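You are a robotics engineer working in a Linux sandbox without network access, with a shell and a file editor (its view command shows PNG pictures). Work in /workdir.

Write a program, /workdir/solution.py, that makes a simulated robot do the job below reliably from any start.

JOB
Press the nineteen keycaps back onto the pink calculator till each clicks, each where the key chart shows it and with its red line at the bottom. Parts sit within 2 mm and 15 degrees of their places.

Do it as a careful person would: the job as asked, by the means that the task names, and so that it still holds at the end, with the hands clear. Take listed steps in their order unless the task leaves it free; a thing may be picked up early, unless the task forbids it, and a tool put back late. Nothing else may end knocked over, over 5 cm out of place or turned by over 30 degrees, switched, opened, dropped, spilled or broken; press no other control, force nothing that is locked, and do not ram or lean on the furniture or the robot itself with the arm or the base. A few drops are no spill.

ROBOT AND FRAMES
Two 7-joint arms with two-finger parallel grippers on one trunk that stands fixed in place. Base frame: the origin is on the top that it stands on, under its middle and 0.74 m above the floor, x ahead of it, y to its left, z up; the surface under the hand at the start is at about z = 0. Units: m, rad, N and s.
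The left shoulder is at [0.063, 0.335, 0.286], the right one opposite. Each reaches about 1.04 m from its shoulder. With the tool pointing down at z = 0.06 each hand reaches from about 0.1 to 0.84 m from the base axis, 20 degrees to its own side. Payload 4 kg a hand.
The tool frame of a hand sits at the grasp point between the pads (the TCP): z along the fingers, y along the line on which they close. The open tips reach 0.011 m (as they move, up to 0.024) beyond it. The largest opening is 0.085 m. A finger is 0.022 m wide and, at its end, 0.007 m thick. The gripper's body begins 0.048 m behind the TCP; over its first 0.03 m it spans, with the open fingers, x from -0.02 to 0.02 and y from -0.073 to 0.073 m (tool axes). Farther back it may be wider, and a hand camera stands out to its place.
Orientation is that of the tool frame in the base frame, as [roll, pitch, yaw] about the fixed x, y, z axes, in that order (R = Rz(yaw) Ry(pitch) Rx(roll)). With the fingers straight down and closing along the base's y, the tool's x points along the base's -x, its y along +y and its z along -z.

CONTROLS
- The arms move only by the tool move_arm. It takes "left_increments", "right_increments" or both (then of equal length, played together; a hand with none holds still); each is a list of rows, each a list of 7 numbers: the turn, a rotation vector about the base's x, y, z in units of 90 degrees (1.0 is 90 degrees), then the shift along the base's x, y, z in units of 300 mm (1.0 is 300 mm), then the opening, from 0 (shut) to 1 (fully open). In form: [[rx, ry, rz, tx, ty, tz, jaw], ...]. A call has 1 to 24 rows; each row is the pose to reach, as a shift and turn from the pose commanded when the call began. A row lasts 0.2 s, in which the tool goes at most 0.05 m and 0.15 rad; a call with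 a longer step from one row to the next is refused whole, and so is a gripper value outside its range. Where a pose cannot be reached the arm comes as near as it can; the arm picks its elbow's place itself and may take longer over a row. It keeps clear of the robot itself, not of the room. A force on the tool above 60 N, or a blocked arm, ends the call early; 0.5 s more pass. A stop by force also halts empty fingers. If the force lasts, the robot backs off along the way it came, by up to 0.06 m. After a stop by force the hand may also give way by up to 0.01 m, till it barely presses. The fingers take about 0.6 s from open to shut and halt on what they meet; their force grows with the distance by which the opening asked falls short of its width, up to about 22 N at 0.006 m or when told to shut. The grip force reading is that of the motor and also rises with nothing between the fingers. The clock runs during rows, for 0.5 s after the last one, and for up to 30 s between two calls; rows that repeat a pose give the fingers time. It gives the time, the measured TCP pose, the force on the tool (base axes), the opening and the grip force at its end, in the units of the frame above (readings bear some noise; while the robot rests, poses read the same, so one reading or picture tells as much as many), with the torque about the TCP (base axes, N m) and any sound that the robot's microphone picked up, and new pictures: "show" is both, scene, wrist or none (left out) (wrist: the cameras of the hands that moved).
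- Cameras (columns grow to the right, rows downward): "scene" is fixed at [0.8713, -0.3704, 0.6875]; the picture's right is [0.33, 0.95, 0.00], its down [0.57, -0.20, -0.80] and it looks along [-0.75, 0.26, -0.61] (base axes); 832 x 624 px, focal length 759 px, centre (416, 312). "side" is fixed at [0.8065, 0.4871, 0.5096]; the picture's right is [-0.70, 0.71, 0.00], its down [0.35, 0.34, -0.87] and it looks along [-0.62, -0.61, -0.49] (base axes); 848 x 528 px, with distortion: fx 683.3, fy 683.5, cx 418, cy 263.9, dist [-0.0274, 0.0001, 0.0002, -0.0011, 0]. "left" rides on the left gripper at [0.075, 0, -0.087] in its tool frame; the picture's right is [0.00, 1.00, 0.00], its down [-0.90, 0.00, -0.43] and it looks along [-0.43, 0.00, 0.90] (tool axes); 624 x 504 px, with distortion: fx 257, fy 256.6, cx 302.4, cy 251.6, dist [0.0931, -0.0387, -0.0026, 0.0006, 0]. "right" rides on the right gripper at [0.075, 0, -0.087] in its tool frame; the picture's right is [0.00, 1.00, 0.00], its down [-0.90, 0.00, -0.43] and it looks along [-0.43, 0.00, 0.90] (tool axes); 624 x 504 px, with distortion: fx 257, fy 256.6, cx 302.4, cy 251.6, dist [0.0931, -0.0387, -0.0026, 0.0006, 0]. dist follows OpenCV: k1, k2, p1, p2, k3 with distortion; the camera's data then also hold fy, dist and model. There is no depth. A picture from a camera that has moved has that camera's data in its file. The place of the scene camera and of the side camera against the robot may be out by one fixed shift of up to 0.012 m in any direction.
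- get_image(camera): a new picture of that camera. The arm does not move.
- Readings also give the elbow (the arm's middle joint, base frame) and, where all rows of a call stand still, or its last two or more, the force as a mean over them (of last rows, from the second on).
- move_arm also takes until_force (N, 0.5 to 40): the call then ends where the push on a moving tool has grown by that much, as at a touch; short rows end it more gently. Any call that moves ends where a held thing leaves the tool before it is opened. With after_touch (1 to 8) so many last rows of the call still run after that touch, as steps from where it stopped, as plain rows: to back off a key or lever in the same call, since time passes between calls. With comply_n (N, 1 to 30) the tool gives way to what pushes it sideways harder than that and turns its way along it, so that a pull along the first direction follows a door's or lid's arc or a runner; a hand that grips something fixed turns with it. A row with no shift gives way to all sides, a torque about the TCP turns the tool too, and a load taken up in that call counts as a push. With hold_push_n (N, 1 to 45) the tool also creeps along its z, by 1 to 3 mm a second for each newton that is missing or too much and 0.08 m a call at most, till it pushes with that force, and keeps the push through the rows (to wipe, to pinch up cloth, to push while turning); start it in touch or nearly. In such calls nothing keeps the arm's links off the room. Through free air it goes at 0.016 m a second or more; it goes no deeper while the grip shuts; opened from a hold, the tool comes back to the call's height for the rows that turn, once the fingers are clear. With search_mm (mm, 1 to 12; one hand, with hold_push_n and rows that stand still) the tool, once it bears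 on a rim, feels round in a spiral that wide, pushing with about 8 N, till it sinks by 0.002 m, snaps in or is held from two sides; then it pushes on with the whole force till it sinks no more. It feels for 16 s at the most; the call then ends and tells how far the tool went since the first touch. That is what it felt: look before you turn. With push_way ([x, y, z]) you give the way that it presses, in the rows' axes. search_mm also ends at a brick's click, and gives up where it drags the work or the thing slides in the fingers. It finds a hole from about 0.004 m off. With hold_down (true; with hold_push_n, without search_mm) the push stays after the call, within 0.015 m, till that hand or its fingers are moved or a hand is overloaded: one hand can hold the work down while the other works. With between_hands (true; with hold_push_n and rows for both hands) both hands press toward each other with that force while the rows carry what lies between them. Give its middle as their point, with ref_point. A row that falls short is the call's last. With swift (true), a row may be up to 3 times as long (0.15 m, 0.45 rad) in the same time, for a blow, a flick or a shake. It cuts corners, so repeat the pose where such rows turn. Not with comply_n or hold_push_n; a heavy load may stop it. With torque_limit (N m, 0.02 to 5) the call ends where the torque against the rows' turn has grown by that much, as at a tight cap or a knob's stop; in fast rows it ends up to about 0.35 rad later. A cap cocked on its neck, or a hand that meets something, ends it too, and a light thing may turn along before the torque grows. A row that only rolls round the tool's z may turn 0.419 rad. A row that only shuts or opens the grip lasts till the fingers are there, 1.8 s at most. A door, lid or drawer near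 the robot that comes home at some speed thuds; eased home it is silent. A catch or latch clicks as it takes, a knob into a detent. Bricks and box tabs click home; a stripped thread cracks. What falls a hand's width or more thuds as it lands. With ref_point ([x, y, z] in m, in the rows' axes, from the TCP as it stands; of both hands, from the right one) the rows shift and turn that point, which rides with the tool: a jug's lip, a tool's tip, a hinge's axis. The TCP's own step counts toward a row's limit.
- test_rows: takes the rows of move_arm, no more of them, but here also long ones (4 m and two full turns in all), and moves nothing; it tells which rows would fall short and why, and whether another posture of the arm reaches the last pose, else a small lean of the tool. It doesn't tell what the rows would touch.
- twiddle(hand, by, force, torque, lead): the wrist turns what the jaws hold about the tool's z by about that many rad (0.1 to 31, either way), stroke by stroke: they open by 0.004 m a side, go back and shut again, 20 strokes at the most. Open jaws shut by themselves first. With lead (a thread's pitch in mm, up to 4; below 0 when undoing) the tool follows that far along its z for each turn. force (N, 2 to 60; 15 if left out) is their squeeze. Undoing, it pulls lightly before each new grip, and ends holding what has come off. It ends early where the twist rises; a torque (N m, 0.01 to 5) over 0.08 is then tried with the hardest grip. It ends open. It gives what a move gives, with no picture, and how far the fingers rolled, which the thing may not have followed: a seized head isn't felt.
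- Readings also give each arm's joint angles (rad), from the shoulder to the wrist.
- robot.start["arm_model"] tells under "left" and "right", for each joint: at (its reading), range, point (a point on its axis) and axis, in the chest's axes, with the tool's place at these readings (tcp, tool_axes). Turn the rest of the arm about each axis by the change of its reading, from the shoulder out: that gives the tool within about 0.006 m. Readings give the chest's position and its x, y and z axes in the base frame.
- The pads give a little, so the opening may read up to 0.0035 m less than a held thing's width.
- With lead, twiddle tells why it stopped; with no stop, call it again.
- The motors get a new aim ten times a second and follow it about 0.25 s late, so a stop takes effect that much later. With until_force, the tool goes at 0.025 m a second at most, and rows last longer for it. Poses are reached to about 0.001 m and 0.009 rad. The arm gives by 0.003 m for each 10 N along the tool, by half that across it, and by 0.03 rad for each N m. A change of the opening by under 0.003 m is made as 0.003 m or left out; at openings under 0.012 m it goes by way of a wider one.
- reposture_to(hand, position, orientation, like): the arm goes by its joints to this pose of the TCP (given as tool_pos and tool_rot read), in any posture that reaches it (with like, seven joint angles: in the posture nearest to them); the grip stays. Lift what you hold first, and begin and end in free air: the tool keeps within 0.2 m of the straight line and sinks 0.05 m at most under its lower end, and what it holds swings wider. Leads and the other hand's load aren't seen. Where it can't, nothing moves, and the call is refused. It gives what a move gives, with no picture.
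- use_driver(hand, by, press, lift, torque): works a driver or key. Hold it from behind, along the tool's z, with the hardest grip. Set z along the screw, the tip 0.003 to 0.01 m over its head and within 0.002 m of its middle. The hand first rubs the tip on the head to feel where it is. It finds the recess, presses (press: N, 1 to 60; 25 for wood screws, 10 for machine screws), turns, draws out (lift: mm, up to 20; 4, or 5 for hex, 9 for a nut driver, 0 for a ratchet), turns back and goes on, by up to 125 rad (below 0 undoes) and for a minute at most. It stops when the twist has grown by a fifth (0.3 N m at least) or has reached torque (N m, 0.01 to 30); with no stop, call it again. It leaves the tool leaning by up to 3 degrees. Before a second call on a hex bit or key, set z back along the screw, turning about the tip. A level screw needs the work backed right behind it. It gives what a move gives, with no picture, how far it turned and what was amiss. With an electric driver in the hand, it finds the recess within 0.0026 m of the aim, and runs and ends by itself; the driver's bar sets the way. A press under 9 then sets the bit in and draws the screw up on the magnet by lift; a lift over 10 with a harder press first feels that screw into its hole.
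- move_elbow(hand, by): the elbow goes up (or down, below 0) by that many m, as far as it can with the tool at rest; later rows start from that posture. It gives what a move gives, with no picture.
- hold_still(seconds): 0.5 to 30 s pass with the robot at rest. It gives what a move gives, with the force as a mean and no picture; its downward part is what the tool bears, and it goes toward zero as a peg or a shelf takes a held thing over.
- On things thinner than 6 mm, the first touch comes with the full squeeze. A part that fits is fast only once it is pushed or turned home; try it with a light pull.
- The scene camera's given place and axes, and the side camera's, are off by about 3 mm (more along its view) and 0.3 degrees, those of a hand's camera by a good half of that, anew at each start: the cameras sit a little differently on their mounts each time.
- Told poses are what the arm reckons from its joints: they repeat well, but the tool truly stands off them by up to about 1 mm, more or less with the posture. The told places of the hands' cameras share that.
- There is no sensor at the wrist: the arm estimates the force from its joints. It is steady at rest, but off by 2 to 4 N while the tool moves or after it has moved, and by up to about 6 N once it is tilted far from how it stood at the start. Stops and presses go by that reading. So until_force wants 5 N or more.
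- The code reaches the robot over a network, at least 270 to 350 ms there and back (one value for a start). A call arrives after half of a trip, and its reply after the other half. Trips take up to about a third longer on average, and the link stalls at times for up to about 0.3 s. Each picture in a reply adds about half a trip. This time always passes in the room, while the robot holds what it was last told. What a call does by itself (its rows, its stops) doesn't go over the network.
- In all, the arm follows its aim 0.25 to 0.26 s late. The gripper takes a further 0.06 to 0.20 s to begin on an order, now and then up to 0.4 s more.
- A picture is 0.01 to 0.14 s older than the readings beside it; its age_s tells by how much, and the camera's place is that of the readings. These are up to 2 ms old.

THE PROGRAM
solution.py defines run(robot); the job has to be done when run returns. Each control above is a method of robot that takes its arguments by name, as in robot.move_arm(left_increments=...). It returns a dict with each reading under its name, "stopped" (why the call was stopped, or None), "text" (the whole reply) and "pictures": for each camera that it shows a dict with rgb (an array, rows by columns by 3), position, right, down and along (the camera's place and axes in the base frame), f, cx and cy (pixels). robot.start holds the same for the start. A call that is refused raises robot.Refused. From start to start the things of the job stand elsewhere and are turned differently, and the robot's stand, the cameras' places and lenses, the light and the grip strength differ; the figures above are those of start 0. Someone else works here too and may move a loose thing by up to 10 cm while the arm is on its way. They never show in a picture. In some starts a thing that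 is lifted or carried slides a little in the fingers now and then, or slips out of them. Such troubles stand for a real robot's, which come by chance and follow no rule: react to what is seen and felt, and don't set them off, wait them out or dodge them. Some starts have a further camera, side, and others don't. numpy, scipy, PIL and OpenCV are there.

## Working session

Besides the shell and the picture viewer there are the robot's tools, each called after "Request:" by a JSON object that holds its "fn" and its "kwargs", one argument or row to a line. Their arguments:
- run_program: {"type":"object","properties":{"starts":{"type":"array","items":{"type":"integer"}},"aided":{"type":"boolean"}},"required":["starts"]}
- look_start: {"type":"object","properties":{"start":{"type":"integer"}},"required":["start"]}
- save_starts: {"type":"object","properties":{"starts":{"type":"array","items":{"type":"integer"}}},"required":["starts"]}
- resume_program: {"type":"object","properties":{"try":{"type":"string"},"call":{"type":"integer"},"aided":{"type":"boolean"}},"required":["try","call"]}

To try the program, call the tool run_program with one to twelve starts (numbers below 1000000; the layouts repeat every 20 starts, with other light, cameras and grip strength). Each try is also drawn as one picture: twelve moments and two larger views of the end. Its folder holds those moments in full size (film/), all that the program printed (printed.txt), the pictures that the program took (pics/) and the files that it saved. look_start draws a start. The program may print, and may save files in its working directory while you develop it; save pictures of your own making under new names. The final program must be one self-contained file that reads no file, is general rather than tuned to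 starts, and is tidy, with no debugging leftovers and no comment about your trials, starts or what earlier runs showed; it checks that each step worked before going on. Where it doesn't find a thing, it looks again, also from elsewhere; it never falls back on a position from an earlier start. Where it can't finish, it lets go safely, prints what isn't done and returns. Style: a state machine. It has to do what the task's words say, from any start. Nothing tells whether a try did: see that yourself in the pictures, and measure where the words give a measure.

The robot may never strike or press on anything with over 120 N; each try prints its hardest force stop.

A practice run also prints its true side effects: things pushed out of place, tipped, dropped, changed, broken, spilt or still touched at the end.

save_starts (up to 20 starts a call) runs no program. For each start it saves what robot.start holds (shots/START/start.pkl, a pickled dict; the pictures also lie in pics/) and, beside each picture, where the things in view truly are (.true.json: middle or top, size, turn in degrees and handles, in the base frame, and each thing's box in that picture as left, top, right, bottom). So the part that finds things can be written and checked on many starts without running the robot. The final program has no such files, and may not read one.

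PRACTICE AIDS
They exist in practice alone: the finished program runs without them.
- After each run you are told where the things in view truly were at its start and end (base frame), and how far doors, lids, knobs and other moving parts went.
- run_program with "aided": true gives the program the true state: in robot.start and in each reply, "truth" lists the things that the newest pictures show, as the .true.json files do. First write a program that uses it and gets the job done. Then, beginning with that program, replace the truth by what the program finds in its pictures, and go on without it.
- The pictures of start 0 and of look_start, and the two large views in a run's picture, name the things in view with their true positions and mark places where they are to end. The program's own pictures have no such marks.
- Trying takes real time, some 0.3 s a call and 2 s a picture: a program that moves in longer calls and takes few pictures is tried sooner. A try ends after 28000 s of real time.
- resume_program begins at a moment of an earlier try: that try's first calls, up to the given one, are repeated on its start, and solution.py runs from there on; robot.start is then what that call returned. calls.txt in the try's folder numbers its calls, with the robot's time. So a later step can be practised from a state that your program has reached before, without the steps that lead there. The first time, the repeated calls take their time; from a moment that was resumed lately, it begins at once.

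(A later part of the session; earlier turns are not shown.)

```bash
cd /workdir; cat src/60_plan.py
```

```text
# ---------------------------------------------------------------------------------------------
# Planning
# ---------------------------------------------------------------------------------------------

CRUISE_Z = 0.048               # at this height the tips and a held cap pass over the calculator
STRAY_Z = 0.066                # the same for a cap that is held in any way
SURVEY_Z = 0.25
DRAG_Z = 0.0338                # shut tips bear on a cap that lies on top of a stem, but cannot press it home
YAWS = np.linspace(-np.pi, np.pi, 24, endpoint=False)
LEANS = np.array([-0.5, -0.25, 0.0, 0.25, 0.5, 0.7, 0.9])

# How far the tips reach down a cap, and the height of its face when they let it go on the stem.
# The shallow grip keeps the tips above neighbours that leave no room for a finger.
DEEP, SHALLOW = (0.0075, RESTING_Z + 0.0017), (0.0035, SEATED_Z + 0.004)


@dataclass
class Grip:
    """A way to hold a cap."""
    arm: Arm
    cap: "Cap | Stray"
    key: int                    # None for a stray
    pose: Pose
    release: float = None       # the face's height on the stem; None for a grip that is of no use there
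    jaw: float = PICK_JAW
    drag: np.ndarray = None     # the way to draw the cap, for a grip that only bears on it

    @property
    def cruise(self):
        return STRAY_Z if self.key is None else CRUISE_Z

    def carried_to(self, place, yaw):
        """The hand's pose that brings the cap's face to this place and turn."""
        turn = yaw - self.cap.yaw
        return Pose(place + spin(turn) @ (self.pose.tip - self.cap.place), self.pose.yaw + turn, self.pose.lean)

    def on_stem(self, board):
        return self.carried_to(board.keys(self.release)[self.key], board.yaw)


def boxed_in(key):
    """Whether a key is one of the few that, left to the last, leave all others room for a deep grip."""
    return all(index % 2 for index in divmod(key, COLS))


def lifted(pose, z=CRUISE_Z):
    """The pose drawn back along the fingers, or as nearly so as leads it up steeply, to this height."""
    back = -Pose(pose.tip, pose.yaw, np.clip(pose.lean, -0.5, 0.5)).axes[:, 2]
    return pose.shifted((z - pose.tip[2]) / back[2] * back)


def workable(arm, pose, reserve=1.0):
    return arm.reaches(pose, reserve) and arm.reaches(lifted(pose), reserve)


def nearby(obstacles, point):
    return obstacles[np.linalg.norm(obstacles[:, :2] - point[:2], axis=1) < 0.3]


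def effort(arm, pose):
    """A cost for the wrist's turn and bend, and for the hand's way to a pose."""
    now, twist = arm.pose, arm.polar(pose)[3]
    return 0.25 * abs(twist - arm.polar(now)[3]) + pose.lean * np.cos(twist) + 3.0 * gap(pose.tip, now.tip)


def direct_grips(table, arm, cap, key):
    """Upright grips, with their costs, from which this arm brings the cap to its stem."""
    board = table.board
    obstacles, over_keys = nearby(table.obstacles(but=cap), cap.place), nearby(table.over_keys(), board.middle)
    tall = nearby(table.tall(), board.middle)
    for yaw in YAWS:
        for penalty, (depth, release) in ((0.0, DEEP), (1.8, SHALLOW)):
            grip = Grip(arm, cap, key, Pose(cap.place - depth * UP, yaw), release)
            goal = grip.on_stem(board)
            in_reach = workable(arm, grip.pose) and workable(arm, goal)
            if in_reach and (play := clearance(goal, over_keys, RELEASE_JAW)) > 0:
                room = min(clearance(grip.pose, obstacles), clearance(goal, tall, RELEASE_JAW))
                keys_in_view = min((board.middle - goal.tip) @ goal.axes[:, 0], 0.0)
                if room > 0:
                    yield (effort(arm, grip.pose) + penalty - 150 * min(room, 0.008) - 600 * min(play, 0.002)
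                           - 10 * keys_in_view), grip
                    break


def righted(grip, leans):
    """How near to lying face up the cap comes if it is set down at each of these leans: 0 to 1."""
    normal = grip.pose.axes.T @ grip.cap.normal
    upward = np.sin(leans) * normal[0] - np.cos(leans) * normal[2]
    return np.interp(upward, [-1.0, -0.5, -0.25, 0.0, 0.5, 0.75, 1.0], [0.0, 0.05, 0.42, 0.5, 0.5, 0.92, 1.0])


def weakness(normal, asides, aheads):
    """How insecure grips are, by the pads' purchase and the cap's slope under them; in tool axes from its middle."""
    if abs(normal[1]) > 0.7:
        holds, slopes = np.array(ring(np.zeros(3), CAP_RADIUS, 24))[:, :2], 0.0
    else:
        x, z = unit(normal[[0, 2]])
        slopes, heights = np.reshape(np.meshgrid(np.linspace(-0.8, 0.8, 9), np.linspace(-0.5, 0.5, 5)), (2, -1))
        holds = np.c_[CAP_HEIGHT * heights, CAP_RADIUS * np.sin(slopes)] @ [[x, z], [-z, x]]
    purchase = np.minimum(PAD_HALF_WIDTH - np.abs(holds[:, 0] - asides[:, None]), aheads[:, None] - holds[:, 1])
    slight = np.interp(1e3 * purchase, [-1, 0, 1, 2, 3.5, 5, 8], [30, 16, 8, 3.5, 1.5, 0.6, 0])
    return (slight + 19 * slopes ** 2).min(1)


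def relay_grips(table, arm, cap, key=None):
    """Grips, with their costs, that serve to bring a cap to a better place or the right way up.

    Among the keys, where no finger has room, a leaning one still gets down with its corner.
    """
    obstacles, asides = nearby(table.obstacles(but=cap), cap.middle), np.arange(-16, 17) * 1e-3
    below = min(half_height(cap.normal) - 0.002, cap.middle[2] - HOUSING_Z * table.board.covers(cap.middle))
    for lean, yaw in product(LEANS, YAWS + table.board.yaw):
        pose = Pose(cap.middle, yaw, lean)
        normal = cap.normal @ pose.axes
        misfit = abs(normal[1]) * np.hypot(normal[0], normal[2])
        if misfit > 0.25 or not workable(arm, pose):
            continue
        jaw = min(2 * half_height(np.roll(normal, 1)) + 0.010, PICK_JAW)
        deepest = np.minimum((below + asides * np.sin(lean) - PAD_HALF_WIDTH * abs(np.sin(lean))) / np.cos(lean), 0.004)
        for spare in (0.005, 0.0015, 0.0):
            aheads = np.minimum(plunges(pose, obstacles + [0, 0, 0, spare], jaw, asides), deepest)
            flaws = weakness(normal, asides, aheads) + 1e4 * asides ** 2
            best = flaws.argmin()
            if flaws[best] < 24:
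                grip = Grip(arm, cap, key, pose.shifted(pose.axes @ [asides[best], 0.0, aheads[best]]), jaw=jaw)
                cramp = np.interp(clearance(grip.pose, obstacles, jaw), [0.0, 0.0015, 0.012], [4.0, 2.0, 0.0])
                yield (effort(arm, grip.pose) + flaws[best] + cramp + (2 if key is None else 4) * abs(lean)
                       + 8 * misfit - 12 * righted(grip, LEANS).max()), grip


def drags(table, arm, stray):
    """Ways, with their costs, for shut fingers to draw a cap that hangs aslant from a bare stem up onto it."""
    upper = stray.normal * np.sign(stray.normal[2])
    top = stray.middle + CAP_HEIGHT / 2 * upper + CAP_RADIUS * unit(UP - upper[2] * upper)
    if not -0.001 < top[2] - DRAG_Z < 0.005:
        return
    tall = table.tall(but=stray)
    for key, stem in enumerate(table.board.keys(DRAG_Z)):
        way = unit(at_height(stem - stray.middle, 0.0))
        if key in table.mounted or gap(stem, stray.middle) > 0.016 or not -0.85 < way @ upper < -0.2:
            continue
        for yaw in np.arctan2(way[1], way[0]) + np.add.outer([0, np.pi], [-0.3, 0.0, 0.3]).ravel():
            start = Pose(at_height(top - 0.008 * way, DRAG_Z), yaw)
            grip = Grip(arm, stray, None, start, jaw=0.0, drag=stem + 0.004 * way - start.tip)
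            room = min(clearance(pose, tall, 0.0) for pose in (start, start.shifted(grip.drag)))
            if workable(arm, start) and room > 0:
                yield effort(arm, start) + 9 + 3 * abs(way @ start.axes[:, 1]) - 12 * righted(grip, LEANS).max(), grip


def accessible(table, arms, key):
    """Whether a hand can come down on the stem of this key at all."""
    depth, release = SHALLOW
    tip, obstacles = table.board.keys(release - depth)[key], nearby(table.over_keys(), table.board.middle)
    return any(workable(arm, Pose(tip, yaw)) and clearance(Pose(tip, yaw), obstacles, RELEASE_JAW) > 0
               for arm in arms for yaw in YAWS)


def free_spots(table, start, room):
    """The spots with so much room round them, those on the way from start to the keyboard first."""
    obstacles = table.obstacles()
    spots = [spot for spot in table.spots
             if (np.linalg.norm(obstacles[:, :2] - spot[:2], axis=1) - obstacles[:, 3]).min() > room]
    return sorted(spots, key=lambda spot: gap(spot, start) + gap(spot, table.board.middle))


def stopovers(table, arms, grip):
    """Poses that set a held cap down, first those after which it can be gripped for its stem."""
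    obstacles, others = table.obstacles(), []
    for spot in free_spots(table, grip.arm.pose.tip, 0.022):
        for turn in sorted(YAWS[::2], key=abs):
            cap = replace(grip.cap, place=at_height(spot, CAP_HEIGHT), yaw=grip.cap.yaw + turn)
            pose = grip.carried_to(cap.place, cap.yaw)
            if workable(grip.arm, pose) and clearance(pose, nearby(obstacles, spot)) > 0.004:
                if any(any(direct_grips(table, arm, cap, grip.key)) for arm in arms):
                    yield pose
                    break
                others.append(pose)
    yield from others


def rightings(table, grip, least):
    """Poses that set a cap down at any lean, first those that bring it nearest to lying face up."""
    arm, obstacles, options = grip.arm, table.obstacles(), []
    for spot in free_spots(table, arm.pose.tip, 0.022)[:12]:
        around = nearby(obstacles, spot)
        for (lean, worth), yaw in product(zip(LEANS, righted(grip, LEANS)), YAWS[::2]):
            turn = Pose(spot, yaw, lean).axes @ grip.pose.axes.T
            tip = at_height(spot, half_height(turn @ grip.cap.normal)) + turn @ (grip.pose.tip - grip.cap.middle)
            pose = Pose(at_height(tip, max(tip[2], 0.0007 + PAD_HALF_WIDTH * abs(np.sin(lean)))), yaw, lean)
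            if worth >= least and workable(arm, pose) and (room := clearance(pose, around)) > 0.004:
                options.append((effort(arm, pose) - 100 * min(room, 0.015) + abs(lean) - 20 * worth, pose))
    yield from (pose for _, pose in sorted(options, key=lambda option: option[0]))


def viewpoints(table, arm, target, height, past):
    """Poses, with their costs, that show the target clear of the fingers; these stand so far past it."""
    tall = nearby(table.tall(), target)
    for rise, aside in [(rise, aside) for rise in (0.0, 0.05, 0.11) for aside in (0.0, -0.07, 0.07)]:
        for yaw in YAWS:
            pose = Pose(at_height(target + spin(yaw) @ [past, aside, 0.0], height + rise), yaw)
            if (table.holds(pose.tip, 0.03) and table.holds(pose.tip + pose.axes @ CAMERA, 0.03) and arm.reaches(pose)
                    and clearance(pose, tall) > 0.012 and in_sight(pose, target, tall)):
                yield effort(arm, pose) + 25 * rise + 12 * abs(aside), pose


def routes(table, arm, goal):
    """Ways to a pose, first the lowest that keeps well clear of what stands on the table."""
    start, tall = arm.pose, table.tall()
    ways = []
    for height in (CRUISE_Z, 0.08, 0.12, 0.16, 0.2, SURVEY_Z):
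        a, b = (pose.at(max(pose.tip[2], height)) for pose in (start, goal))
        room = min(clearance(pose, tall) for pose in [a, *arm.sweep(a, b, fine=3)])
        stops = [pose for pose, near in ((a, start), (b, goal)) if pose.tip[2] > near.tip[2] + 0.003] + [goal]
        ways.append((0.03 * height - min(room, 0.015), room, stops))
        if room > 0.015:
            break
    ways.sort(key=lambda way: way[0])
    return [arm.path(stops) for rank, (_, room, stops) in enumerate(ways) if rank == 0 or room > 0.002]
```

```bash
cd /workdir; cat src/40_arms.py
```

```text
# ---------------------------------------------------------------------------------------------
# The arms
# ---------------------------------------------------------------------------------------------

FULL_OPENING = 0.085
TIP_REACH = 0.0243             # the finger tips beyond the TCP, when nearly shut
WRIST_BACK = 0.3338            # the wrist's centre behind the finger tips
WRIST_RANGE = (0.243, 0.730)   # its distance from the shoulder
UPPER_ARM, FOREARM = 0.421, 0.314
CAMERA = np.array([0.075, 0.0, -0.111])     # the hand's camera from the finger tips, in tool axes
ELBOW_UP = (0.36, 0.0, 1.3, 0.0, 1.48)      # the five middle joints in the posture that all plans assume
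ROW_SHIFT, ROW_TURN, CALL_ROWS = 0.045, 0.14, 20
PLAY_SHIFT, PLAY_TURN = 0.0005, 0.008       # how near a hand usually comes to the commanded pose


@dataclass
class Pose:
    """Fingers down: the point between their tips, their turn, and their lean about the closing line.

    At yaw 0 the camera is on the robot's side; a lean above 0 raises the camera.
    """
    tip: np.ndarray
    yaw: float
    lean: float = 0.0

    @staticmethod
    def of(tcp, axes):
        yaw, lean = np.arctan2(-axes[0, 1], axes[1, 1]), np.arctan2(axes[2, 0], -axes[2, 2])
        return Pose(tcp + TIP_REACH * axes[:, 2], yaw, lean)

    @property
    def axes(self):
        c, s = np.cos(self.lean), np.sin(self.lean)
        return spin(self.yaw) @ np.array([[-c, 0, -s], [0, 1, 0], [s, 0, -c]])

    @property
    def tcp(self):
        return self.tip - TIP_REACH * self.axes[:, 2]

    def shifted(self, shift):
        return Pose(self.tip + shift, self.yaw, self.lean)

    def at(self, z):
        return Pose(at_height(self.tip, z), self.yaw, self.lean)

    def close_to(self, other):
        """Whether this pose is much like the other, or lies under it."""
        return (gap(self.tip, other.tip) < 0.02 and self.tip[2] < other.tip[2] + 0.02
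                and abs(wrap(self.yaw - other.yaw)) < 0.4 and abs(self.lean - other.lean) < 0.05)


class Dropped(Exception):
    """The held cap has left the fingers."""


class Arm:
    """One arm, moved by absolute poses."""

    def __init__(self, robot, name):
        self.robot, self.name = robot, name
        self.reply = robot.start
        chest, chest_axes = np.array(robot.start["chest position"]), np.array(robot.start["chest axes"])
        self.shoulder = chest + robot.start["arm_model"][name]["point"][1] @ chest_axes
        self.side = np.sign(self.shoulder[1])
        self.mount = np.zeros(6)
        self.jaw = self.opening
        self.aim = self.tool
        self.barred = []            # poses that proved out of reach
        self.holding = False
        self.clicked = False        # whether a click was heard since this was last cleared

    @property
    def tool(self):
        """The measured place and axes of the TCP."""
        return (np.array(self.reply[f"{self.name}_tool_pos"]),
                Rotation.from_euler("xyz", self.reply[f"{self.name}_tool_rot"]).as_matrix())

    @property
    def pose(self):
        return Pose.of(*self.tool)

    @property
    def opening(self):
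        return self.reply[f"{self.name}_opening"]

    @property
    def flipped(self):
        """Whether the forearm has rolled over, as it may where the wrist passes near its straight position."""
        return abs(self.reply[f"{self.name}_joint angles"][4]) > 2.1

    @property
    def view(self):
        return View(self.reply["pictures"][self.name], self.mount)

    def polar(self, pose):
        """A pose as seen from the shoulder: distance, bearing, height, the wrist's twist, lean."""
        x, y, _ = pose.tip - self.shoulder
        bearing = np.arctan2(y, x)
        return np.array([np.hypot(x, y), bearing, pose.tip[2], (pose.yaw - bearing) % (2 * np.pi), pose.lean])

    def reaches(self, pose, reserve=1.0):
        """Whether the pose is in reach, with this share of the reserve that plans keep."""
        wrist = pose.tip - WRIST_BACK * pose.axes[:, 2] - self.shoulder
        distance, bearing = np.linalg.norm(wrist), np.arctan2(wrist[1], wrist[0])
        if min(distance - WRIST_RANGE[0], WRIST_RANGE[1] - distance, np.hypot(*wrist[:2]) - 0.185) <= 0.015 * reserve:
            return False
        twist = (pose.yaw - bearing) % (2 * np.pi)
        slope = (np.arccos((distance ** 2 + FOREARM ** 2 - UPPER_ARM ** 2) / (2 * distance * FOREARM))
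                 - np.arcsin(wrist[2] / distance))
        bend = -pose.axes[:, 2] @ (np.sin(slope) * heading(bearing) + np.cos(slope) * UP)
        return (abs(twist - np.pi) < np.pi - 0.1 - 0.4 * reserve and bend > 0.05 + 0.3 * abs(pose.lean)
                and not any(pose.close_to(other) for other in self.barred))

    def rest(self, outwards):
        """A pose up and aside, out of the other arm's way."""
        bearing, twist = outwards * self.side, np.clip(self.polar(self.pose)[3], 1.0, 5.2)
        return Pose(at_height(self.shoulder + 0.42 * heading(bearing), 0.33), bearing + twist)

    def sweep(self, start, end, fine=1):
        """Poses a row apart along an arc round the shoulder, on which the wrist stays in its range."""
        a, b = self.polar(start), self.polar(end)
        change = b - a
        shift = np.linalg.norm([change[0], change[1] * max(a[0], b[0]), change[2]]) + TIP_REACH * abs(change[4])
        count = int(fine * max(shift / ROW_SHIFT, np.hypot(change[1] + change[3], change[4]) / ROW_TURN)) + 1
        return [Pose(at_height(self.shoulder + distance * heading(bearing), z), twist + bearing, lean)
                for distance, bearing, z, twist, lean in np.linspace(a, b, count + 1)[1:]]

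    def path(self, stops, start=None):
        poses = []
        for stop in stops:
            poses += self.sweep(poses[-1] if poses else start or self.pose, stop)
        return poses

    def rows(self, poses):
        place, axes = self.aim
        rows, last = [], np.zeros(3)
        for pose in poses:
            turn = Rotation.from_matrix(pose.axes @ axes.T).as_rotvec()
            same = np.array([turn + 2 * np.pi * k * unit(turn) for k in (0, -1, 1)])
            last = same[np.linalg.norm(same - last, axis=1).argmin()]
            rows.append(np.r_[last / (np.pi / 2), (pose.tcp - place) / 0.3, min(self.jaw / FULL_OPENING, 1.0)].tolist())
        first = np.array(rows[0][:6])
        length = max(np.linalg.norm(first[:3]) * np.pi / 2 / ROW_TURN, np.linalg.norm(first[3:]) * 0.3 / ROW_SHIFT)
        steps = int(length / 1.05) + 1
        lead_in = [[*(first * k / steps).tolist(), rows[0][6]] for k in range(1, min(steps, 4))]
        return {f"{self.name}_increments": lead_in + rows}

    def can_play(self, poses):
        stride = len(poses) // CALL_ROWS + 1
        return "every row is in reach" in self.robot.test_rows(**self.rows(poses[::-stride][::-1]))["text"]

    def play(self, poses, look=False, **options):
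        """Plays poses as rows; tells whether they ran to their end."""
        for first in range(0, len(poses), CALL_ROWS):
            part = poses[first:first + CALL_ROWS]
            if look and first + CALL_ROWS >= len(poses):
                part, options = part + part[-1:], {**options, "show": "wrist"}
            self.reply = self.robot.move_arm(**self.rows(part), **options)
            text = self.reply["text"]
            stopped = self.reply["stopped"] or "out of reach" in text
            self.aim = self.tool if stopped else (part[-1].tcp, part[-1].axes)
            self.clicked |= "snap" in text
            if self.holding and (self.opening < CAP_HEIGHT / 2 or "left the tool" in text):
                self.holding = False
                raise Dropped
            if stopped:
                return False
        return True

    def settle(self):
        """In free air: corrects the commanded pose, which is known only roughly after a stop, by the measured one."""
        (place, axes), (aim_place, aim_axes) = self.tool, self.aim
        shift, turn = place - aim_place, Rotation.from_matrix(axes @ aim_axes.T).as_rotvec()
        DEBUG(None, "settle", (shift * 1e3).round(1), turn.round(3))
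        shift, turn = shift - shift.clip(-PLAY_SHIFT, PLAY_SHIFT), turn - turn.clip(-PLAY_TURN, PLAY_TURN)
        self.aim = aim_place + shift, Rotation.from_rotvec(turn).as_matrix() @ aim_axes

    def stay(self, jaw, rows=1, look=False):
        """Sets the fingers, with the hand left where it is."""
        self.jaw = jaw
        return self.play([Pose.of(*self.aim)] * rows, look)

    def move(self, *stops, jaw=None, look=False, **options):
        self.jaw = self.jaw if jaw is None else jaw
        return self.play(self.path(stops), look, **options)

    def reposture(self, pose):
        """Goes to a pose by the joints, into the usual posture; tells whether that could be done."""
        _, bearing, _, twist, _ = self.polar(pose)
        try:
            self.reply = self.robot.reposture_to(
                hand=self.name, position=pose.tcp.tolist(),
                orientation=Rotation.from_matrix(pose.axes).as_euler("xyz").tolist(),
                like=[float(-self.side * bearing), *ELBOW_UP, float(self.side * (np.pi - twist))])
        except self.robot.Refused:
            return False
        self.aim, self.barred = (pose.tcp, pose.axes), []
        DEBUG(None, "reposture", self.name, np.round(self.reply[f"{self.name}_joint angles"], 2), ((self.pose.tip - pose.tip) * 1e3).round(1))
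        self.settle()
        return not self.reply["stopped"]
```

```bash
cd /workdir; cat src/70_job.py
```

```text
# ---------------------------------------------------------------------------------------------
# The job, as a state machine: each state is a method that returns the next one
# ---------------------------------------------------------------------------------------------

LOOKOUTS = [np.array([x, y, 0.0]) for x, ys in ((0.30, (-0.2, -0.4, 0.0, 0.2, 0.4)), (0.16, (0.15, -0.15, -0.42, 0.46)),
                                                (0.46, (0.4, 0.2, 0.0, -0.2, -0.4))) for y in ys]
MAX_TRIES, MAX_CHOICES = 12, 250


class Job:
    def __init__(self, robot):
        self.robot = robot
        self.arms = [Arm(robot, name) for name in ("right", "left")]
        self.arm = self.arms[0]         # the arm at work
        self.table = Table(self.arms)
        self.overview = []              # the pictures of the first look round
        self.hints = []                 # pink patches that may be the calculator
        self.parked, self.calibrated = set(), set()
        self.grip = None
        self.origin = None              # the pose at which the held cap was taken
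        self.suspects = []              # places where a cap may have gone astray
        self.cleared = []               # such places that were examined in this round of the search
        self.lookouts = []              # where the search is yet to look
        self.right = None               # the keys that the last check showed as the chart has them
        self.tries = Counter()
        self.random = np.random.default_rng(0)

    def run(self):
        state = self.get_ready
        while state:
            DEBUG(self, state.__name__)
            try:
                state = state()
            except Dropped:
                state = self.dropped
            except self.robot.Refused as refusal:
                print("The robot refused a move:", refusal)
                state = self.resume if self.table.board and self.count("refused") < 5 else None
        self.finish()

    def count(self, what):
        self.tries[what] += 1
        return self.tries[what]

    # Moving and looking -----------------------------------------------------------------------

    def park(self, arm):
        for outwards in (0.6, 0.3, 0.0):
            poses = next(filter(arm.can_play, routes(self.table, arm, arm.rest(outwards))), None)
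            if poses and arm.play(poses):
                self.parked.add(arm)
                break
        if arm.flipped or arm not in self.parked:
            self.unwind(arm)

    def unwind(self, arm):
        """Parks an arm by its joints, which undoes a cramped posture."""
        if arm.pose.tip[2] < 0.29:
            arm.move(arm.pose.at(0.3))
        if arm.pose.tip[2] > 0.21 and any(arm.reposture(arm.rest(outwards)) for outwards in (0.6, 0.0)):
            self.parked.add(arm)

    def resume(self):
        """Goes on after a move was refused."""
        return self.set_down if self.arm.holding else self.choose

    def travel(self, arm, goal, onward=None):
        """Takes a hand to a pose and a picture there, provided that it can go onward from it."""
        for other in self.arms:
            if other is not arm and other not in self.parked:
                self.park(other)
        if not arm.holding:
            arm.jaw = PICK_JAW
        start, sequel = arm.pose, [onward] if onward else []
        if poses := next((way for way in routes(self.table, arm, goal) if arm.can_play(way + sequel)), None):
            self.arm = arm
            self.parked.discard(arm)
            arrived = arm.play(poses, look=True)
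            arm.settle()
            if not (arrived and arm.flipped):
                return arrived
            DEBUG(self, "flipped", np.round(arm.reply[f"{arm.name}_joint angles"], 2))
            arm.play(poses[-2::-1] + [start])
            if arm.flipped:
                self.park(arm)
        DEBUG(self, "barred", arm.name, goal.tip.round(3), round(arm.polar(goal)[3], 2), goal.lean)
        arm.barred.append(onward or goal)
        return False

    def ranked(self, options):
        """The choices of (cost, arm, choice), the cheapest first; a change of arms costs more."""
        options = sorted(options, key=lambda option: option[0] + 1.5 * (option[1] is not self.arm))
        return [choice for _, _, choice in options]

    def look_at(self, target, height, arms=None, unlike=(), past=0.055):
        """A picture of the target from about this height and from another side than the given yaws, or None."""
        arms = arms or ([self.arm] if self.arm.holding else self.arms)
        options = self.ranked((cost, arm, (arm, pose)) for arm in arms
                              for cost, pose in viewpoints(self.table, arm, target, height, past)
                              if all(abs(wrap(pose.yaw - yaw)) > 1.4 for yaw in unlike))
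        for arm, pose in islice((option for option in options if option[0].reaches(option[1])), 8):
            if self.travel(arm, pose):
                return arm.view
        return None

    def look_round(self, target, height, arms=None, past=0.055):
        """Pictures of the target from up to three sides, all by one hand."""
        yaws = []
        while len(yaws) < 3 and (view := self.look_at(target, height, [self.arm] if yaws else arms, yaws, past)):
            yaws.append(self.arm.pose.yaw)
            yield view

    def note(self, view):
        sighting = self.table.note_board(view)
        self.table.note_caps(view)
        return sighting

    # Getting to know the table ----------------------------------------------------------------

    def get_ready(self):
        """Brings both arms aside and into the posture that the plans assume."""
        for arm in self.arms:
            self.unwind(arm)
        return self.survey

    def survey(self):
        """Maps what stands on the table, from three pictures a small step apart at each station."""
        right, left = self.arms
        for arm, y, yaw in ((right, -0.35, 0.55), (left, -0.02, 0.0), (left, 0.30, 0.55)):
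            station, views = Pose(np.array([0.42, y, SURVEY_Z]), yaw), []
            for step in ([0, 0, 0], [0, 0.04, 0], [-0.04, 0, 0]):
                if self.travel(arm, station.shifted(step)):
                    views.append(arm.view)
            if len(views) > 1:
                self.table.standing = np.vstack([self.table.standing, find_standing(views)])
            self.overview += views[::2]
        self.hints = [hint for hint in map(find_pink, self.overview) if hint is not None and self.table.holds(hint)]
        if self.hints:
            self.table.take_in(np.median(self.hints, axis=0))
        return self.read_chart

    def read_chart(self):
        """Looks for the key chart till one picture shows all of it sharply."""
        glimpses = [chart.origin for chart in map(find_chart, self.overview) if chart]
        targets = glimpses[:2] + LOOKOUTS
        for _ in range(2 * len(LOOKOUTS)):
            if not targets:
                break
            view = self.look_at(targets.pop(0), 0.17)
            if not (chart := view and find_chart(view)):
                continue
            if chart.whole and (chart.detail > 850 or self.tries["chart"] > 1):
                self.table.chart = chart
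                self.overview.append(view)
                return self.find_keyboard
            if (count := self.count("chart")) <= 6:
                targets.insert(0, chart.origin + 0.01 * (count - 1) * heading(2.4 * count))
        print("The key chart was not found.")
        return None

    def find_keyboard(self):
        """Looks for the calculator's keys, at first or after it was moved."""
        first = self.table.board is None
        rounds = ([] if first else [self.table.board.middle]) + LOOKOUTS
        sighting = None
        while not sighting and (self.hints or rounds):
            if self.hints:
                view = self.look_at(self.hints.pop(0), 0.1)
                sighting = view and self.table.note_board(view)
            elif (view := self.look_at(rounds.pop(0), 0.2)) and (hint := find_pink(view)) is not None:
                self.hints = [hint, hint + [-0.03, 0.0, 0.0]]
        self.hints = []
        if not sighting:
            print("The calculator was not found.")
            self.tries["choose"] = MAX_CHOICES
            return self.set_down if self.arm.holding else None
        for view in (self.overview if first else []) + [self.arm.view]:
            self.table.note_caps(view)
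        return self.carry if self.arm.holding else self.choose

    def calibrate(self):
        """Finds how the working hand's camera sits, from three sides of the keyboard."""
        arm = self.grip.arm
        seen = [(view, sighting) for view in self.look_round(self.table.board.middle, 0.08, [arm])
                if (sighting := self.note(view))]
        mount = mount_error(*zip(*seen)) if len(seen) > 1 else None
        DEBUG(self, "mount", len(seen), None if mount is None else (mount * 1e3).round(1))
        if mount is not None:
            arm.mount = mount
        if mount is not None or self.count(arm) > 2:
            self.calibrated.add(arm)
        return self.choose if seen else self.find_keyboard

    def search(self):
        """Looks over the table again for caps that are missing."""
        if not self.lookouts:
            rounds = self.count("search")
            if rounds > 3:
                return None
            for arm in self.arms:
                arm.barred = []
                if rounds > 1:
                    self.park(arm)
                    self.unwind(arm)
            self.suspects += [stray.middle for stray in self.table.strays]
            self.cleared, self.table.strays = [], []
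            shift = 0.04 * (rounds - 1) * heading(2.4 * rounds)
            self.lookouts = [self.table.board.middle] + [place + shift for place in LOOKOUTS]
        if view := self.look_at(self.lookouts.pop(0), 0.12):
            self.note(view)
            self.suspect(self.table.strays_in([view]))
        return self.choose

    # One cap ----------------------------------------------------------------------------------

    def best_grip(self, wanted):
        """The best grip for any of these caps and keys; those that gave trouble get another hand or another grip."""
        def trouble(arm, key):
            return max(self.tries[key, arm] - 1, 0) + 0.4 * max(self.tries[key] - 1, 0) * self.random.random()

        wanted = [(cap, key) for cap, key in wanted if accessible(self.table, self.arms, key)]
        for grips in (direct_grips, relay_grips):
            if ranked := self.ranked((cost + trouble(arm, key), arm, grip) for cap, key in wanted for arm in self.arms
                                     for cost, grip in grips(self.table, arm, cap, key)):
                return ranked[0]
        return None

    def best_rescue(self, strays):
        """The best way to pick up or draw free any of these caps."""
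        means = {"rescue": relay_grips, "drag": drags}
        ranked = self.ranked((cost + self.tries[kind] * (1 + 0.5 * self.random.random()), arm, grip)
                             for kind, grips in means.items() if self.tries[kind] < MAX_TRIES
                             for stray in strays for arm in self.arms for cost, grip in grips(self.table, arm, stray))
        return ranked[0] if ranked else None

    def choose(self):
        """Decides what to do next; caps that have to be turned over wait till the table has room for that."""
        table = self.table
        if self.count("choose") > MAX_CHOICES:
            return None
        if len(table.mounted) == KEYS:
            return self.inspect
        if self.suspects:
            return self.examine
        wanted = [(cap, key) for cap, key in table.wanted() if self.tries[key] < MAX_TRIES]
        self.grip = (self.best_rescue([stray for stray in table.strays if table.board.covers(stray.middle, 0.005)])
                     or self.best_grip([(cap, key) for cap, key in wanted if not boxed_in(key)])
                     or self.best_rescue(table.strays)
                     or self.best_grip([(cap, key) for cap, key in wanted if boxed_in(key)]))
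        if self.grip is None:
            return self.search
        if self.grip.key is None:
            return self.rescue if self.grip.drag is None else self.drag
        return self.approach if self.grip.arm in self.calibrated else self.calibrate

    def approach(self):
        """Goes over the cap and makes sure that it is still there, and which one it is."""
        grip = self.grip
        if not self.travel(grip.arm, lifted(grip.pose), grip.pose):
            return self.choose
        self.table.forget(grip.cap)
        self.note(grip.arm.view)
        there = [(cap, key) for cap, key in self.table.wanted() if gap(cap.place, grip.cap.place) < 0.014]
        self.grip = self.best_grip(there)
        if self.grip is None or self.grip.arm is not grip.arm or (grip.release and not self.grip.release):
            self.count(grip.key)
            return self.choose
        alike = abs(wrap(self.grip.pose.yaw - grip.pose.yaw)) < 0.6 and abs(self.grip.pose.lean - grip.pose.lean) < 0.3
        return self.pick if alike or self.travel(grip.arm, lifted(self.grip.pose), self.grip.pose) else self.choose

    def grasp(self, thinnest):
        """Goes down round the cap and shuts the fingers; tells whether they hold it."""
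        arm, grip = self.arm, self.grip
        arm.move(lifted(grip.pose, grip.cruise), jaw=grip.jaw)
        arm.move(grip.pose, until_force=14)
        DEBUG(self, "down", ((arm.pose.tip - grip.pose.tip) * 1e3).round(1))
        if np.linalg.norm(arm.pose.tip - grip.pose.tip) < 0.003:
            arm.stay(0.0, look=bool(grip.release))
            DEBUG(self, "shut", round(arm.opening * 1e3, 1))
            arm.holding, arm.clicked = thinnest < arm.opening < 2 * CAP_RADIUS + 0.004, False
        self.table.forget(grip.cap)
        self.grip, self.origin = replace(grip, pose=arm.pose), arm.pose
        if not arm.holding:
            arm.stay(grip.jaw)
            arm.move(lifted(grip.pose, grip.cruise))
            self.suspects.append(grip.cap.middle)
        return arm.holding

    def pick(self):
        """Grips the cap, notes how it sits in the fingers and lifts it."""
        self.tries.update([self.grip.key, (self.grip.key, self.arm)])
        if not self.grasp(2 * CAP_RADIUS - 0.003):
            return self.choose
        cap, pose = self.grip.cap, self.grip.pose
        centred = cap.place - (cap.place - pose.tip) @ pose.axes[:, 1] * pose.axes[:, 1]
        self.grip = replace(self.grip, cap=replace(cap, place=centred))
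        fit = self.grip.release and self.regard_held_cap(self.arm.view, 0.003)
        self.arm.move(lifted(pose))
        return self.carry if fit else self.set_down

    def carry(self):
        """Brings the cap over its stem, or as near it as leaves the keyboard in view."""
        table, goal = self.table, self.grip.on_stem(self.table.board)
        DEBUG(self, "fit", workable(self.arm, goal), workable(self.arm, goal, 0.5), round(1e3 * clearance(goal.shifted(0.0015 * UP), table.over_keys(), RELEASE_JAW - 0.002), 1))
        if (self.count(("carry", self.grip.key)) % 5 == 0 or not workable(self.arm, goal, 0.5)
                or clearance(goal.shifted(0.0015 * UP), table.over_keys(), RELEASE_JAW - 0.002) <= 0):
            return self.set_down
        towards_camera = goal.axes[:, 0]
        back = min((table.board.middle - goal.tip) @ towards_camera + 0.005, 0.0)
        hover = goal.at(CRUISE_Z).shifted(back * towards_camera)
        if not (self.arm.reaches(hover) and clearance(hover, table.tall()) > 0.004):
            hover = goal.at(CRUISE_Z)
        return self.line_up if self.travel(self.arm, hover, goal) else self.set_down

    def regard_held_cap(self, view, play=0.001):
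        """Takes in where the picture shows the cap in the fingers; tells whether it has not slid there."""
        grip, pose = self.grip, self.arm.pose
        place = pose.tip + pose.axes @ grip.pose.axes.T @ (grip.cap.place - grip.pose.tip)
        yaw = grip.cap.yaw + pose.yaw - grip.pose.yaw
        caps = find_caps(view, self.table.chart, place[2], place, 0.004) + [self.table.chart.read(view, place, yaw)]
        cap = max((cap for cap in caps if gap(cap.place, place) < 0.005), key=lambda cap: cap.fit, default=None)
        DEBUG(self, "held", cap and cap.key, cap and round(cap.fit, 2), cap and ((cap.place - place) @ pose.axes * 1e3).round(1)[:2],
              cap and round(np.degrees(wrap(cap.yaw - yaw)), 1))
        if cap is None or not cap.could_be(grip.key) or gap(cap.place, place) > play:
            return False
        self.grip = replace(grip, cap=cap, pose=pose)
        return True

    def line_up(self):
        """Measures the held cap against the keyboard in one picture."""
        view, planned = self.arm.view, self.grip.on_stem(self.table.board)
        if not self.regard_held_cap(view):
            return self.set_down
        if not self.note(view) and self.count(("unseen", self.grip.key)) % 2:
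            return self.find_keyboard
        goal = self.grip.on_stem(self.table.board)
        if gap(goal.tip, planned.tip) > 0.008 or abs(wrap(goal.yaw - planned.yaw)) > 0.15:
            return self.carry
        return self.lower

    def lower(self):
        """Sets the cap on its stem, and lets go once a picture shows it there or it has clicked."""
        arm, table = self.arm, self.table
        height = CRUISE_Z
        for tolerance in (0.001, 0.0012, 0.0015):
            goal = self.grip.on_stem(table.board)
            arm.move(arm.pose.at(height), goal.at(height), goal.at(CRUISE_Z - 0.010))
            arrived = arm.move(goal, look=True) and arm.pose.tip[2] < goal.tip[2] + 0.0012
            table.note_board(arm.view)
            miss, height = np.inf, CRUISE_Z - 0.010
            if arrived and self.regard_held_cap(arm.view) and abs(wrap(self.grip.cap.yaw - table.board.yaw)) < 0.08:
                miss = gap(self.grip.cap.place, table.board.keys(0.0)[self.grip.key])
            DEBUG(self, "miss", round(miss * 1e3, 1))
            if miss < tolerance or arm.clicked:
                arm.holding = False
                arm.move(goal, jaw=RELEASE_JAW)
                arm.move(goal.at(CRUISE_Z), look=True)
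                return self.check_seat
            if miss > 0.005:
                break
        arm.move(arm.pose.at(CRUISE_Z))
        if arrived or self.count(("blocked", self.grip.key)) % 2:
            return self.carry
        self.suspects.append(goal.tip)
        return self.set_down

    def check_seat(self):
        """Makes sure that the cap rests on its stem before it is pressed."""
        table, key, view = self.table, self.grip.key, self.arm.view
        table.note_board(view)
        place = table.board.keys(RESTING_Z)[key]
        caps = find_caps(view, table.chart, RESTING_Z, place, 0.002) + [table.chart.read(view, place, table.board.yaw)]
        DEBUG(self, "rests", [(round(c.fit, 2), round(gap(c.place, place) * 1e3, 1), round(np.degrees(wrap(c.yaw - table.board.yaw)))) for c in caps])
        if any(table.board.bears(cap, key) for cap in caps):
            return self.press
        self.suspects.append(place)
        return self.examine

    def press(self):
        """Presses the cap home with shut fingers, harder each time till it clicks."""
        arm, key = self.arm, self.grip.key
        above = Pose(self.table.board.keys(SEATED_Z + 0.008)[key], arm.pose.yaw)
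        arm.move(above.at(CRUISE_Z), jaw=0.0)
        arm.move(above)
        for depth in (0.005, 0.008, 0.011):
            arm.move(above.at(SEATED_Z), above.at(SEATED_Z - depth))
            DEBUG(self, "press", depth, arm.clicked)
            level = abs(arm.pose.tip[2] - SEATED_Z) < 0.0025
            if arm.clicked or not level:
                break
        home = level and (arm.clicked or self.tries["press", key] > 0 and arm.pose.tip[2] < SEATED_Z)
        arm.move(above.at(CRUISE_Z))
        if not home:
            self.count(("press", key))
            self.suspects.append(above.tip)
            return self.examine
        self.table.mounted.add(key)
        self.tries["search"] = self.tries["rescue"] = self.tries["drag"] = 0
        self.lookouts = []
        return self.choose

    def set_down(self):
        """Puts the held cap on a bare spot, to be gripped anew; failing all spots, back where it was."""
        arm, grip, table = self.arm, self.grip, self.table
        if grip.key is None:
            poses = rightings(table, grip, 0.0)
        else:
            poses = chain(stopovers(table, self.arms, grip), islice(rightings(table, grip, 0.93), 30))
        for pose in poses:
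            if workable(arm, pose) and self.travel(arm, lifted(pose, grip.cruise), pose):
                self.note(arm.view)
                if clearance(pose, nearby(table.obstacles(), pose.tip)) > 0.002:
                    break
        else:
            pose = self.origin
            self.travel(arm, lifted(pose, grip.cruise))
            arm.barred.append(pose)
        arm.move(pose.shifted(0.0003 * UP), until_force=6)
        arm.holding = False
        arm.stay(arm.opening + 0.005)
        arm.stay(arm.jaw, rows=4)
        arm.move(lifted(pose), look=True)
        self.note(arm.view)
        if all(gap(cap.place, pose.tip) > 0.025 for cap in table.loose):
            self.suspects.insert(0, pose.tip)
        return self.choose

    # Caps that have gone astray ---------------------------------------------------------------

    def dropped(self):
        """Gets clear, and notes where to look for the cap."""
        print("A cap has slipped out of the fingers and is looked for.")
        arm, board = self.arm, self.table.board
        place = arm.pose.tip
        arm.move(arm.pose.at(max(place[2], 0.075)))
        if board.covers(place, 0.06) and gap(place, board.middle) > 0.04:
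            self.suspects.insert(0, board.middle)
        self.suspects.insert(0, place)
        return self.examine

    def suspect(self, strays):
        for stray in strays:
            known = self.suspects + self.cleared + [other.middle for other in self.table.strays]
            if self.table.holds(stray.middle) and all(gap(stray.middle, place) > 0.025 for place in known):
                self.suspects.append(stray.middle)

    def examine(self):
        """Looks at a suspected place from three sides, unless all caps turn out to be in order."""
        table, place, views = self.table, at_height(self.suspects.pop(0), CAP_HEIGHT), []
        table.strays = [stray for stray in table.strays if gap(stray.middle, place) > 0.02]
        for view in self.look_round(place, 0.075, past=0.025):
            views.append(view)
            sighting = self.note(view)
            for key, cap in sighting.caps.items() if sighting else ():
                if key not in table.mounted and table.board.bears(cap, key) and self.tries["press", key] < 2:
                    return self.reach_key(cap, key)
            if table.complete():
                self.suspects = []
                return self.choose
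        found = table.strays_in(views) if views else []
        DEBUG(self, "strays", len(views), [((s.middle * 1e3).round().tolist(), s.normal.round(2).tolist(), round(s.likeness, 2)) for s in found])
        self.cleared.append(place)
        table.strays = ([stray for stray in table.strays if gap(stray.middle, place) > 0.05]
                        + [stray for stray in found if gap(stray.middle, place) <= 0.05])
        self.suspect([stray for stray in found if gap(stray.middle, place) > 0.05])
        if table.complete():
            self.suspects = []
        return self.choose

    def reach_key(self, cap, key):
        """Goes over a cap that was found on its own stem."""
        table = self.table
        table.strays = [stray for stray in table.strays if gap(stray.middle, cap.place) > 0.01]
        poses = [(arm, Pose(table.board.keys(SEATED_Z)[key], yaw)) for arm in self.arms for yaw in YAWS]
        poses = [(arm, pose) for arm, pose in poses if clearance(pose, table.tall()) > 0]
        for arm, pose in self.ranked((effort(arm, pose), arm, (arm, pose)) for arm, pose in poses):
            if workable(arm, pose) and self.travel(arm, pose.at(CRUISE_Z), pose):
                self.grip, arm.clicked = Grip(arm, cap, key, pose), False
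                return self.check_seat if self.count(("seat", key)) < 3 else self.press
        return self.choose

    def rescue(self):
        """Picks up a cap that does not lie face up on the table."""
        grip = self.grip
        if not self.travel(grip.arm, lifted(grip.pose, grip.cruise), grip.pose):
            return self.choose
        self.count("rescue")
        if not self.grasp(CAP_HEIGHT - 0.003):
            return self.choose
        rise = 0.012 * self.table.board.covers(grip.cap.middle)
        self.arm.move(grip.pose.shifted(rise * UP), lifted(grip.pose.shifted(rise * UP), grip.cruise))
        return self.set_down

    def drag(self):
        """Draws a cap that has sunk among the keys up onto a stem, where it can be gripped."""
        arm, start = self.grip.arm, self.grip.pose
        if not self.travel(arm, start.at(CRUISE_Z), start):
            return self.choose
        self.count("drag")
        arm.move(start.at(CRUISE_Z), jaw=0.0)
        if arm.move(start):
            arm.play([start.shifted(share * self.grip.drag) for share in np.linspace(0.2, 1.0, 5)])
        arm.move(arm.pose.at(CRUISE_Z))
        self.table.forget(self.grip.cap)
        self.suspects.insert(0, arm.pose.tip)
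        return self.examine

    # The end ----------------------------------------------------------------------------------

    def inspect(self):
        """Checks each key against the chart."""
        table, self.right = self.table, set()
        for view in self.look_round(table.board.middle, 0.08):
            if sighting := self.note(view):
                self.right |= {key for key, cap in sighting.caps.items() if table.board.bears(cap, key)}
                DEBUG(self, "final", [(k, c.key, round(gap(c.place, table.board.keys(0.0)[k]) * 1e3, 1), round(np.degrees(wrap(c.yaw - table.board.yaw)))) for k, c in sighting.caps.items()])
            if len(self.right) == KEYS:
                break
        return self.choose if len(table.mounted) < KEYS else None

    def finish(self):
        """Lets go, takes the hands clear and reports."""
        try:
            if self.arm.holding:
                self.set_down()
        except (Dropped, self.robot.Refused):
            print("The cap in the hand could not be put back as planned.")
        for arm in self.arms:
            if arm not in self.parked:
                self.park(arm)
        if self.table.board is None:
            print("Not done: no cap was put on.")
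            return
        for key in range(KEYS):
            name = f"row {key // COLS + 1}, key {key % COLS + 1}"
            if key not in self.table.mounted:
                print(f"Not done: {name}.")
            elif self.right is not None and key not in self.right:
                print(f"Pressed home, but not seen to match the chart: {name}.")
        if self.right is not None and len(self.right) == KEYS:
            print("All caps have clicked home and match the chart.")


def run(robot):
    Job(robot).run()
```

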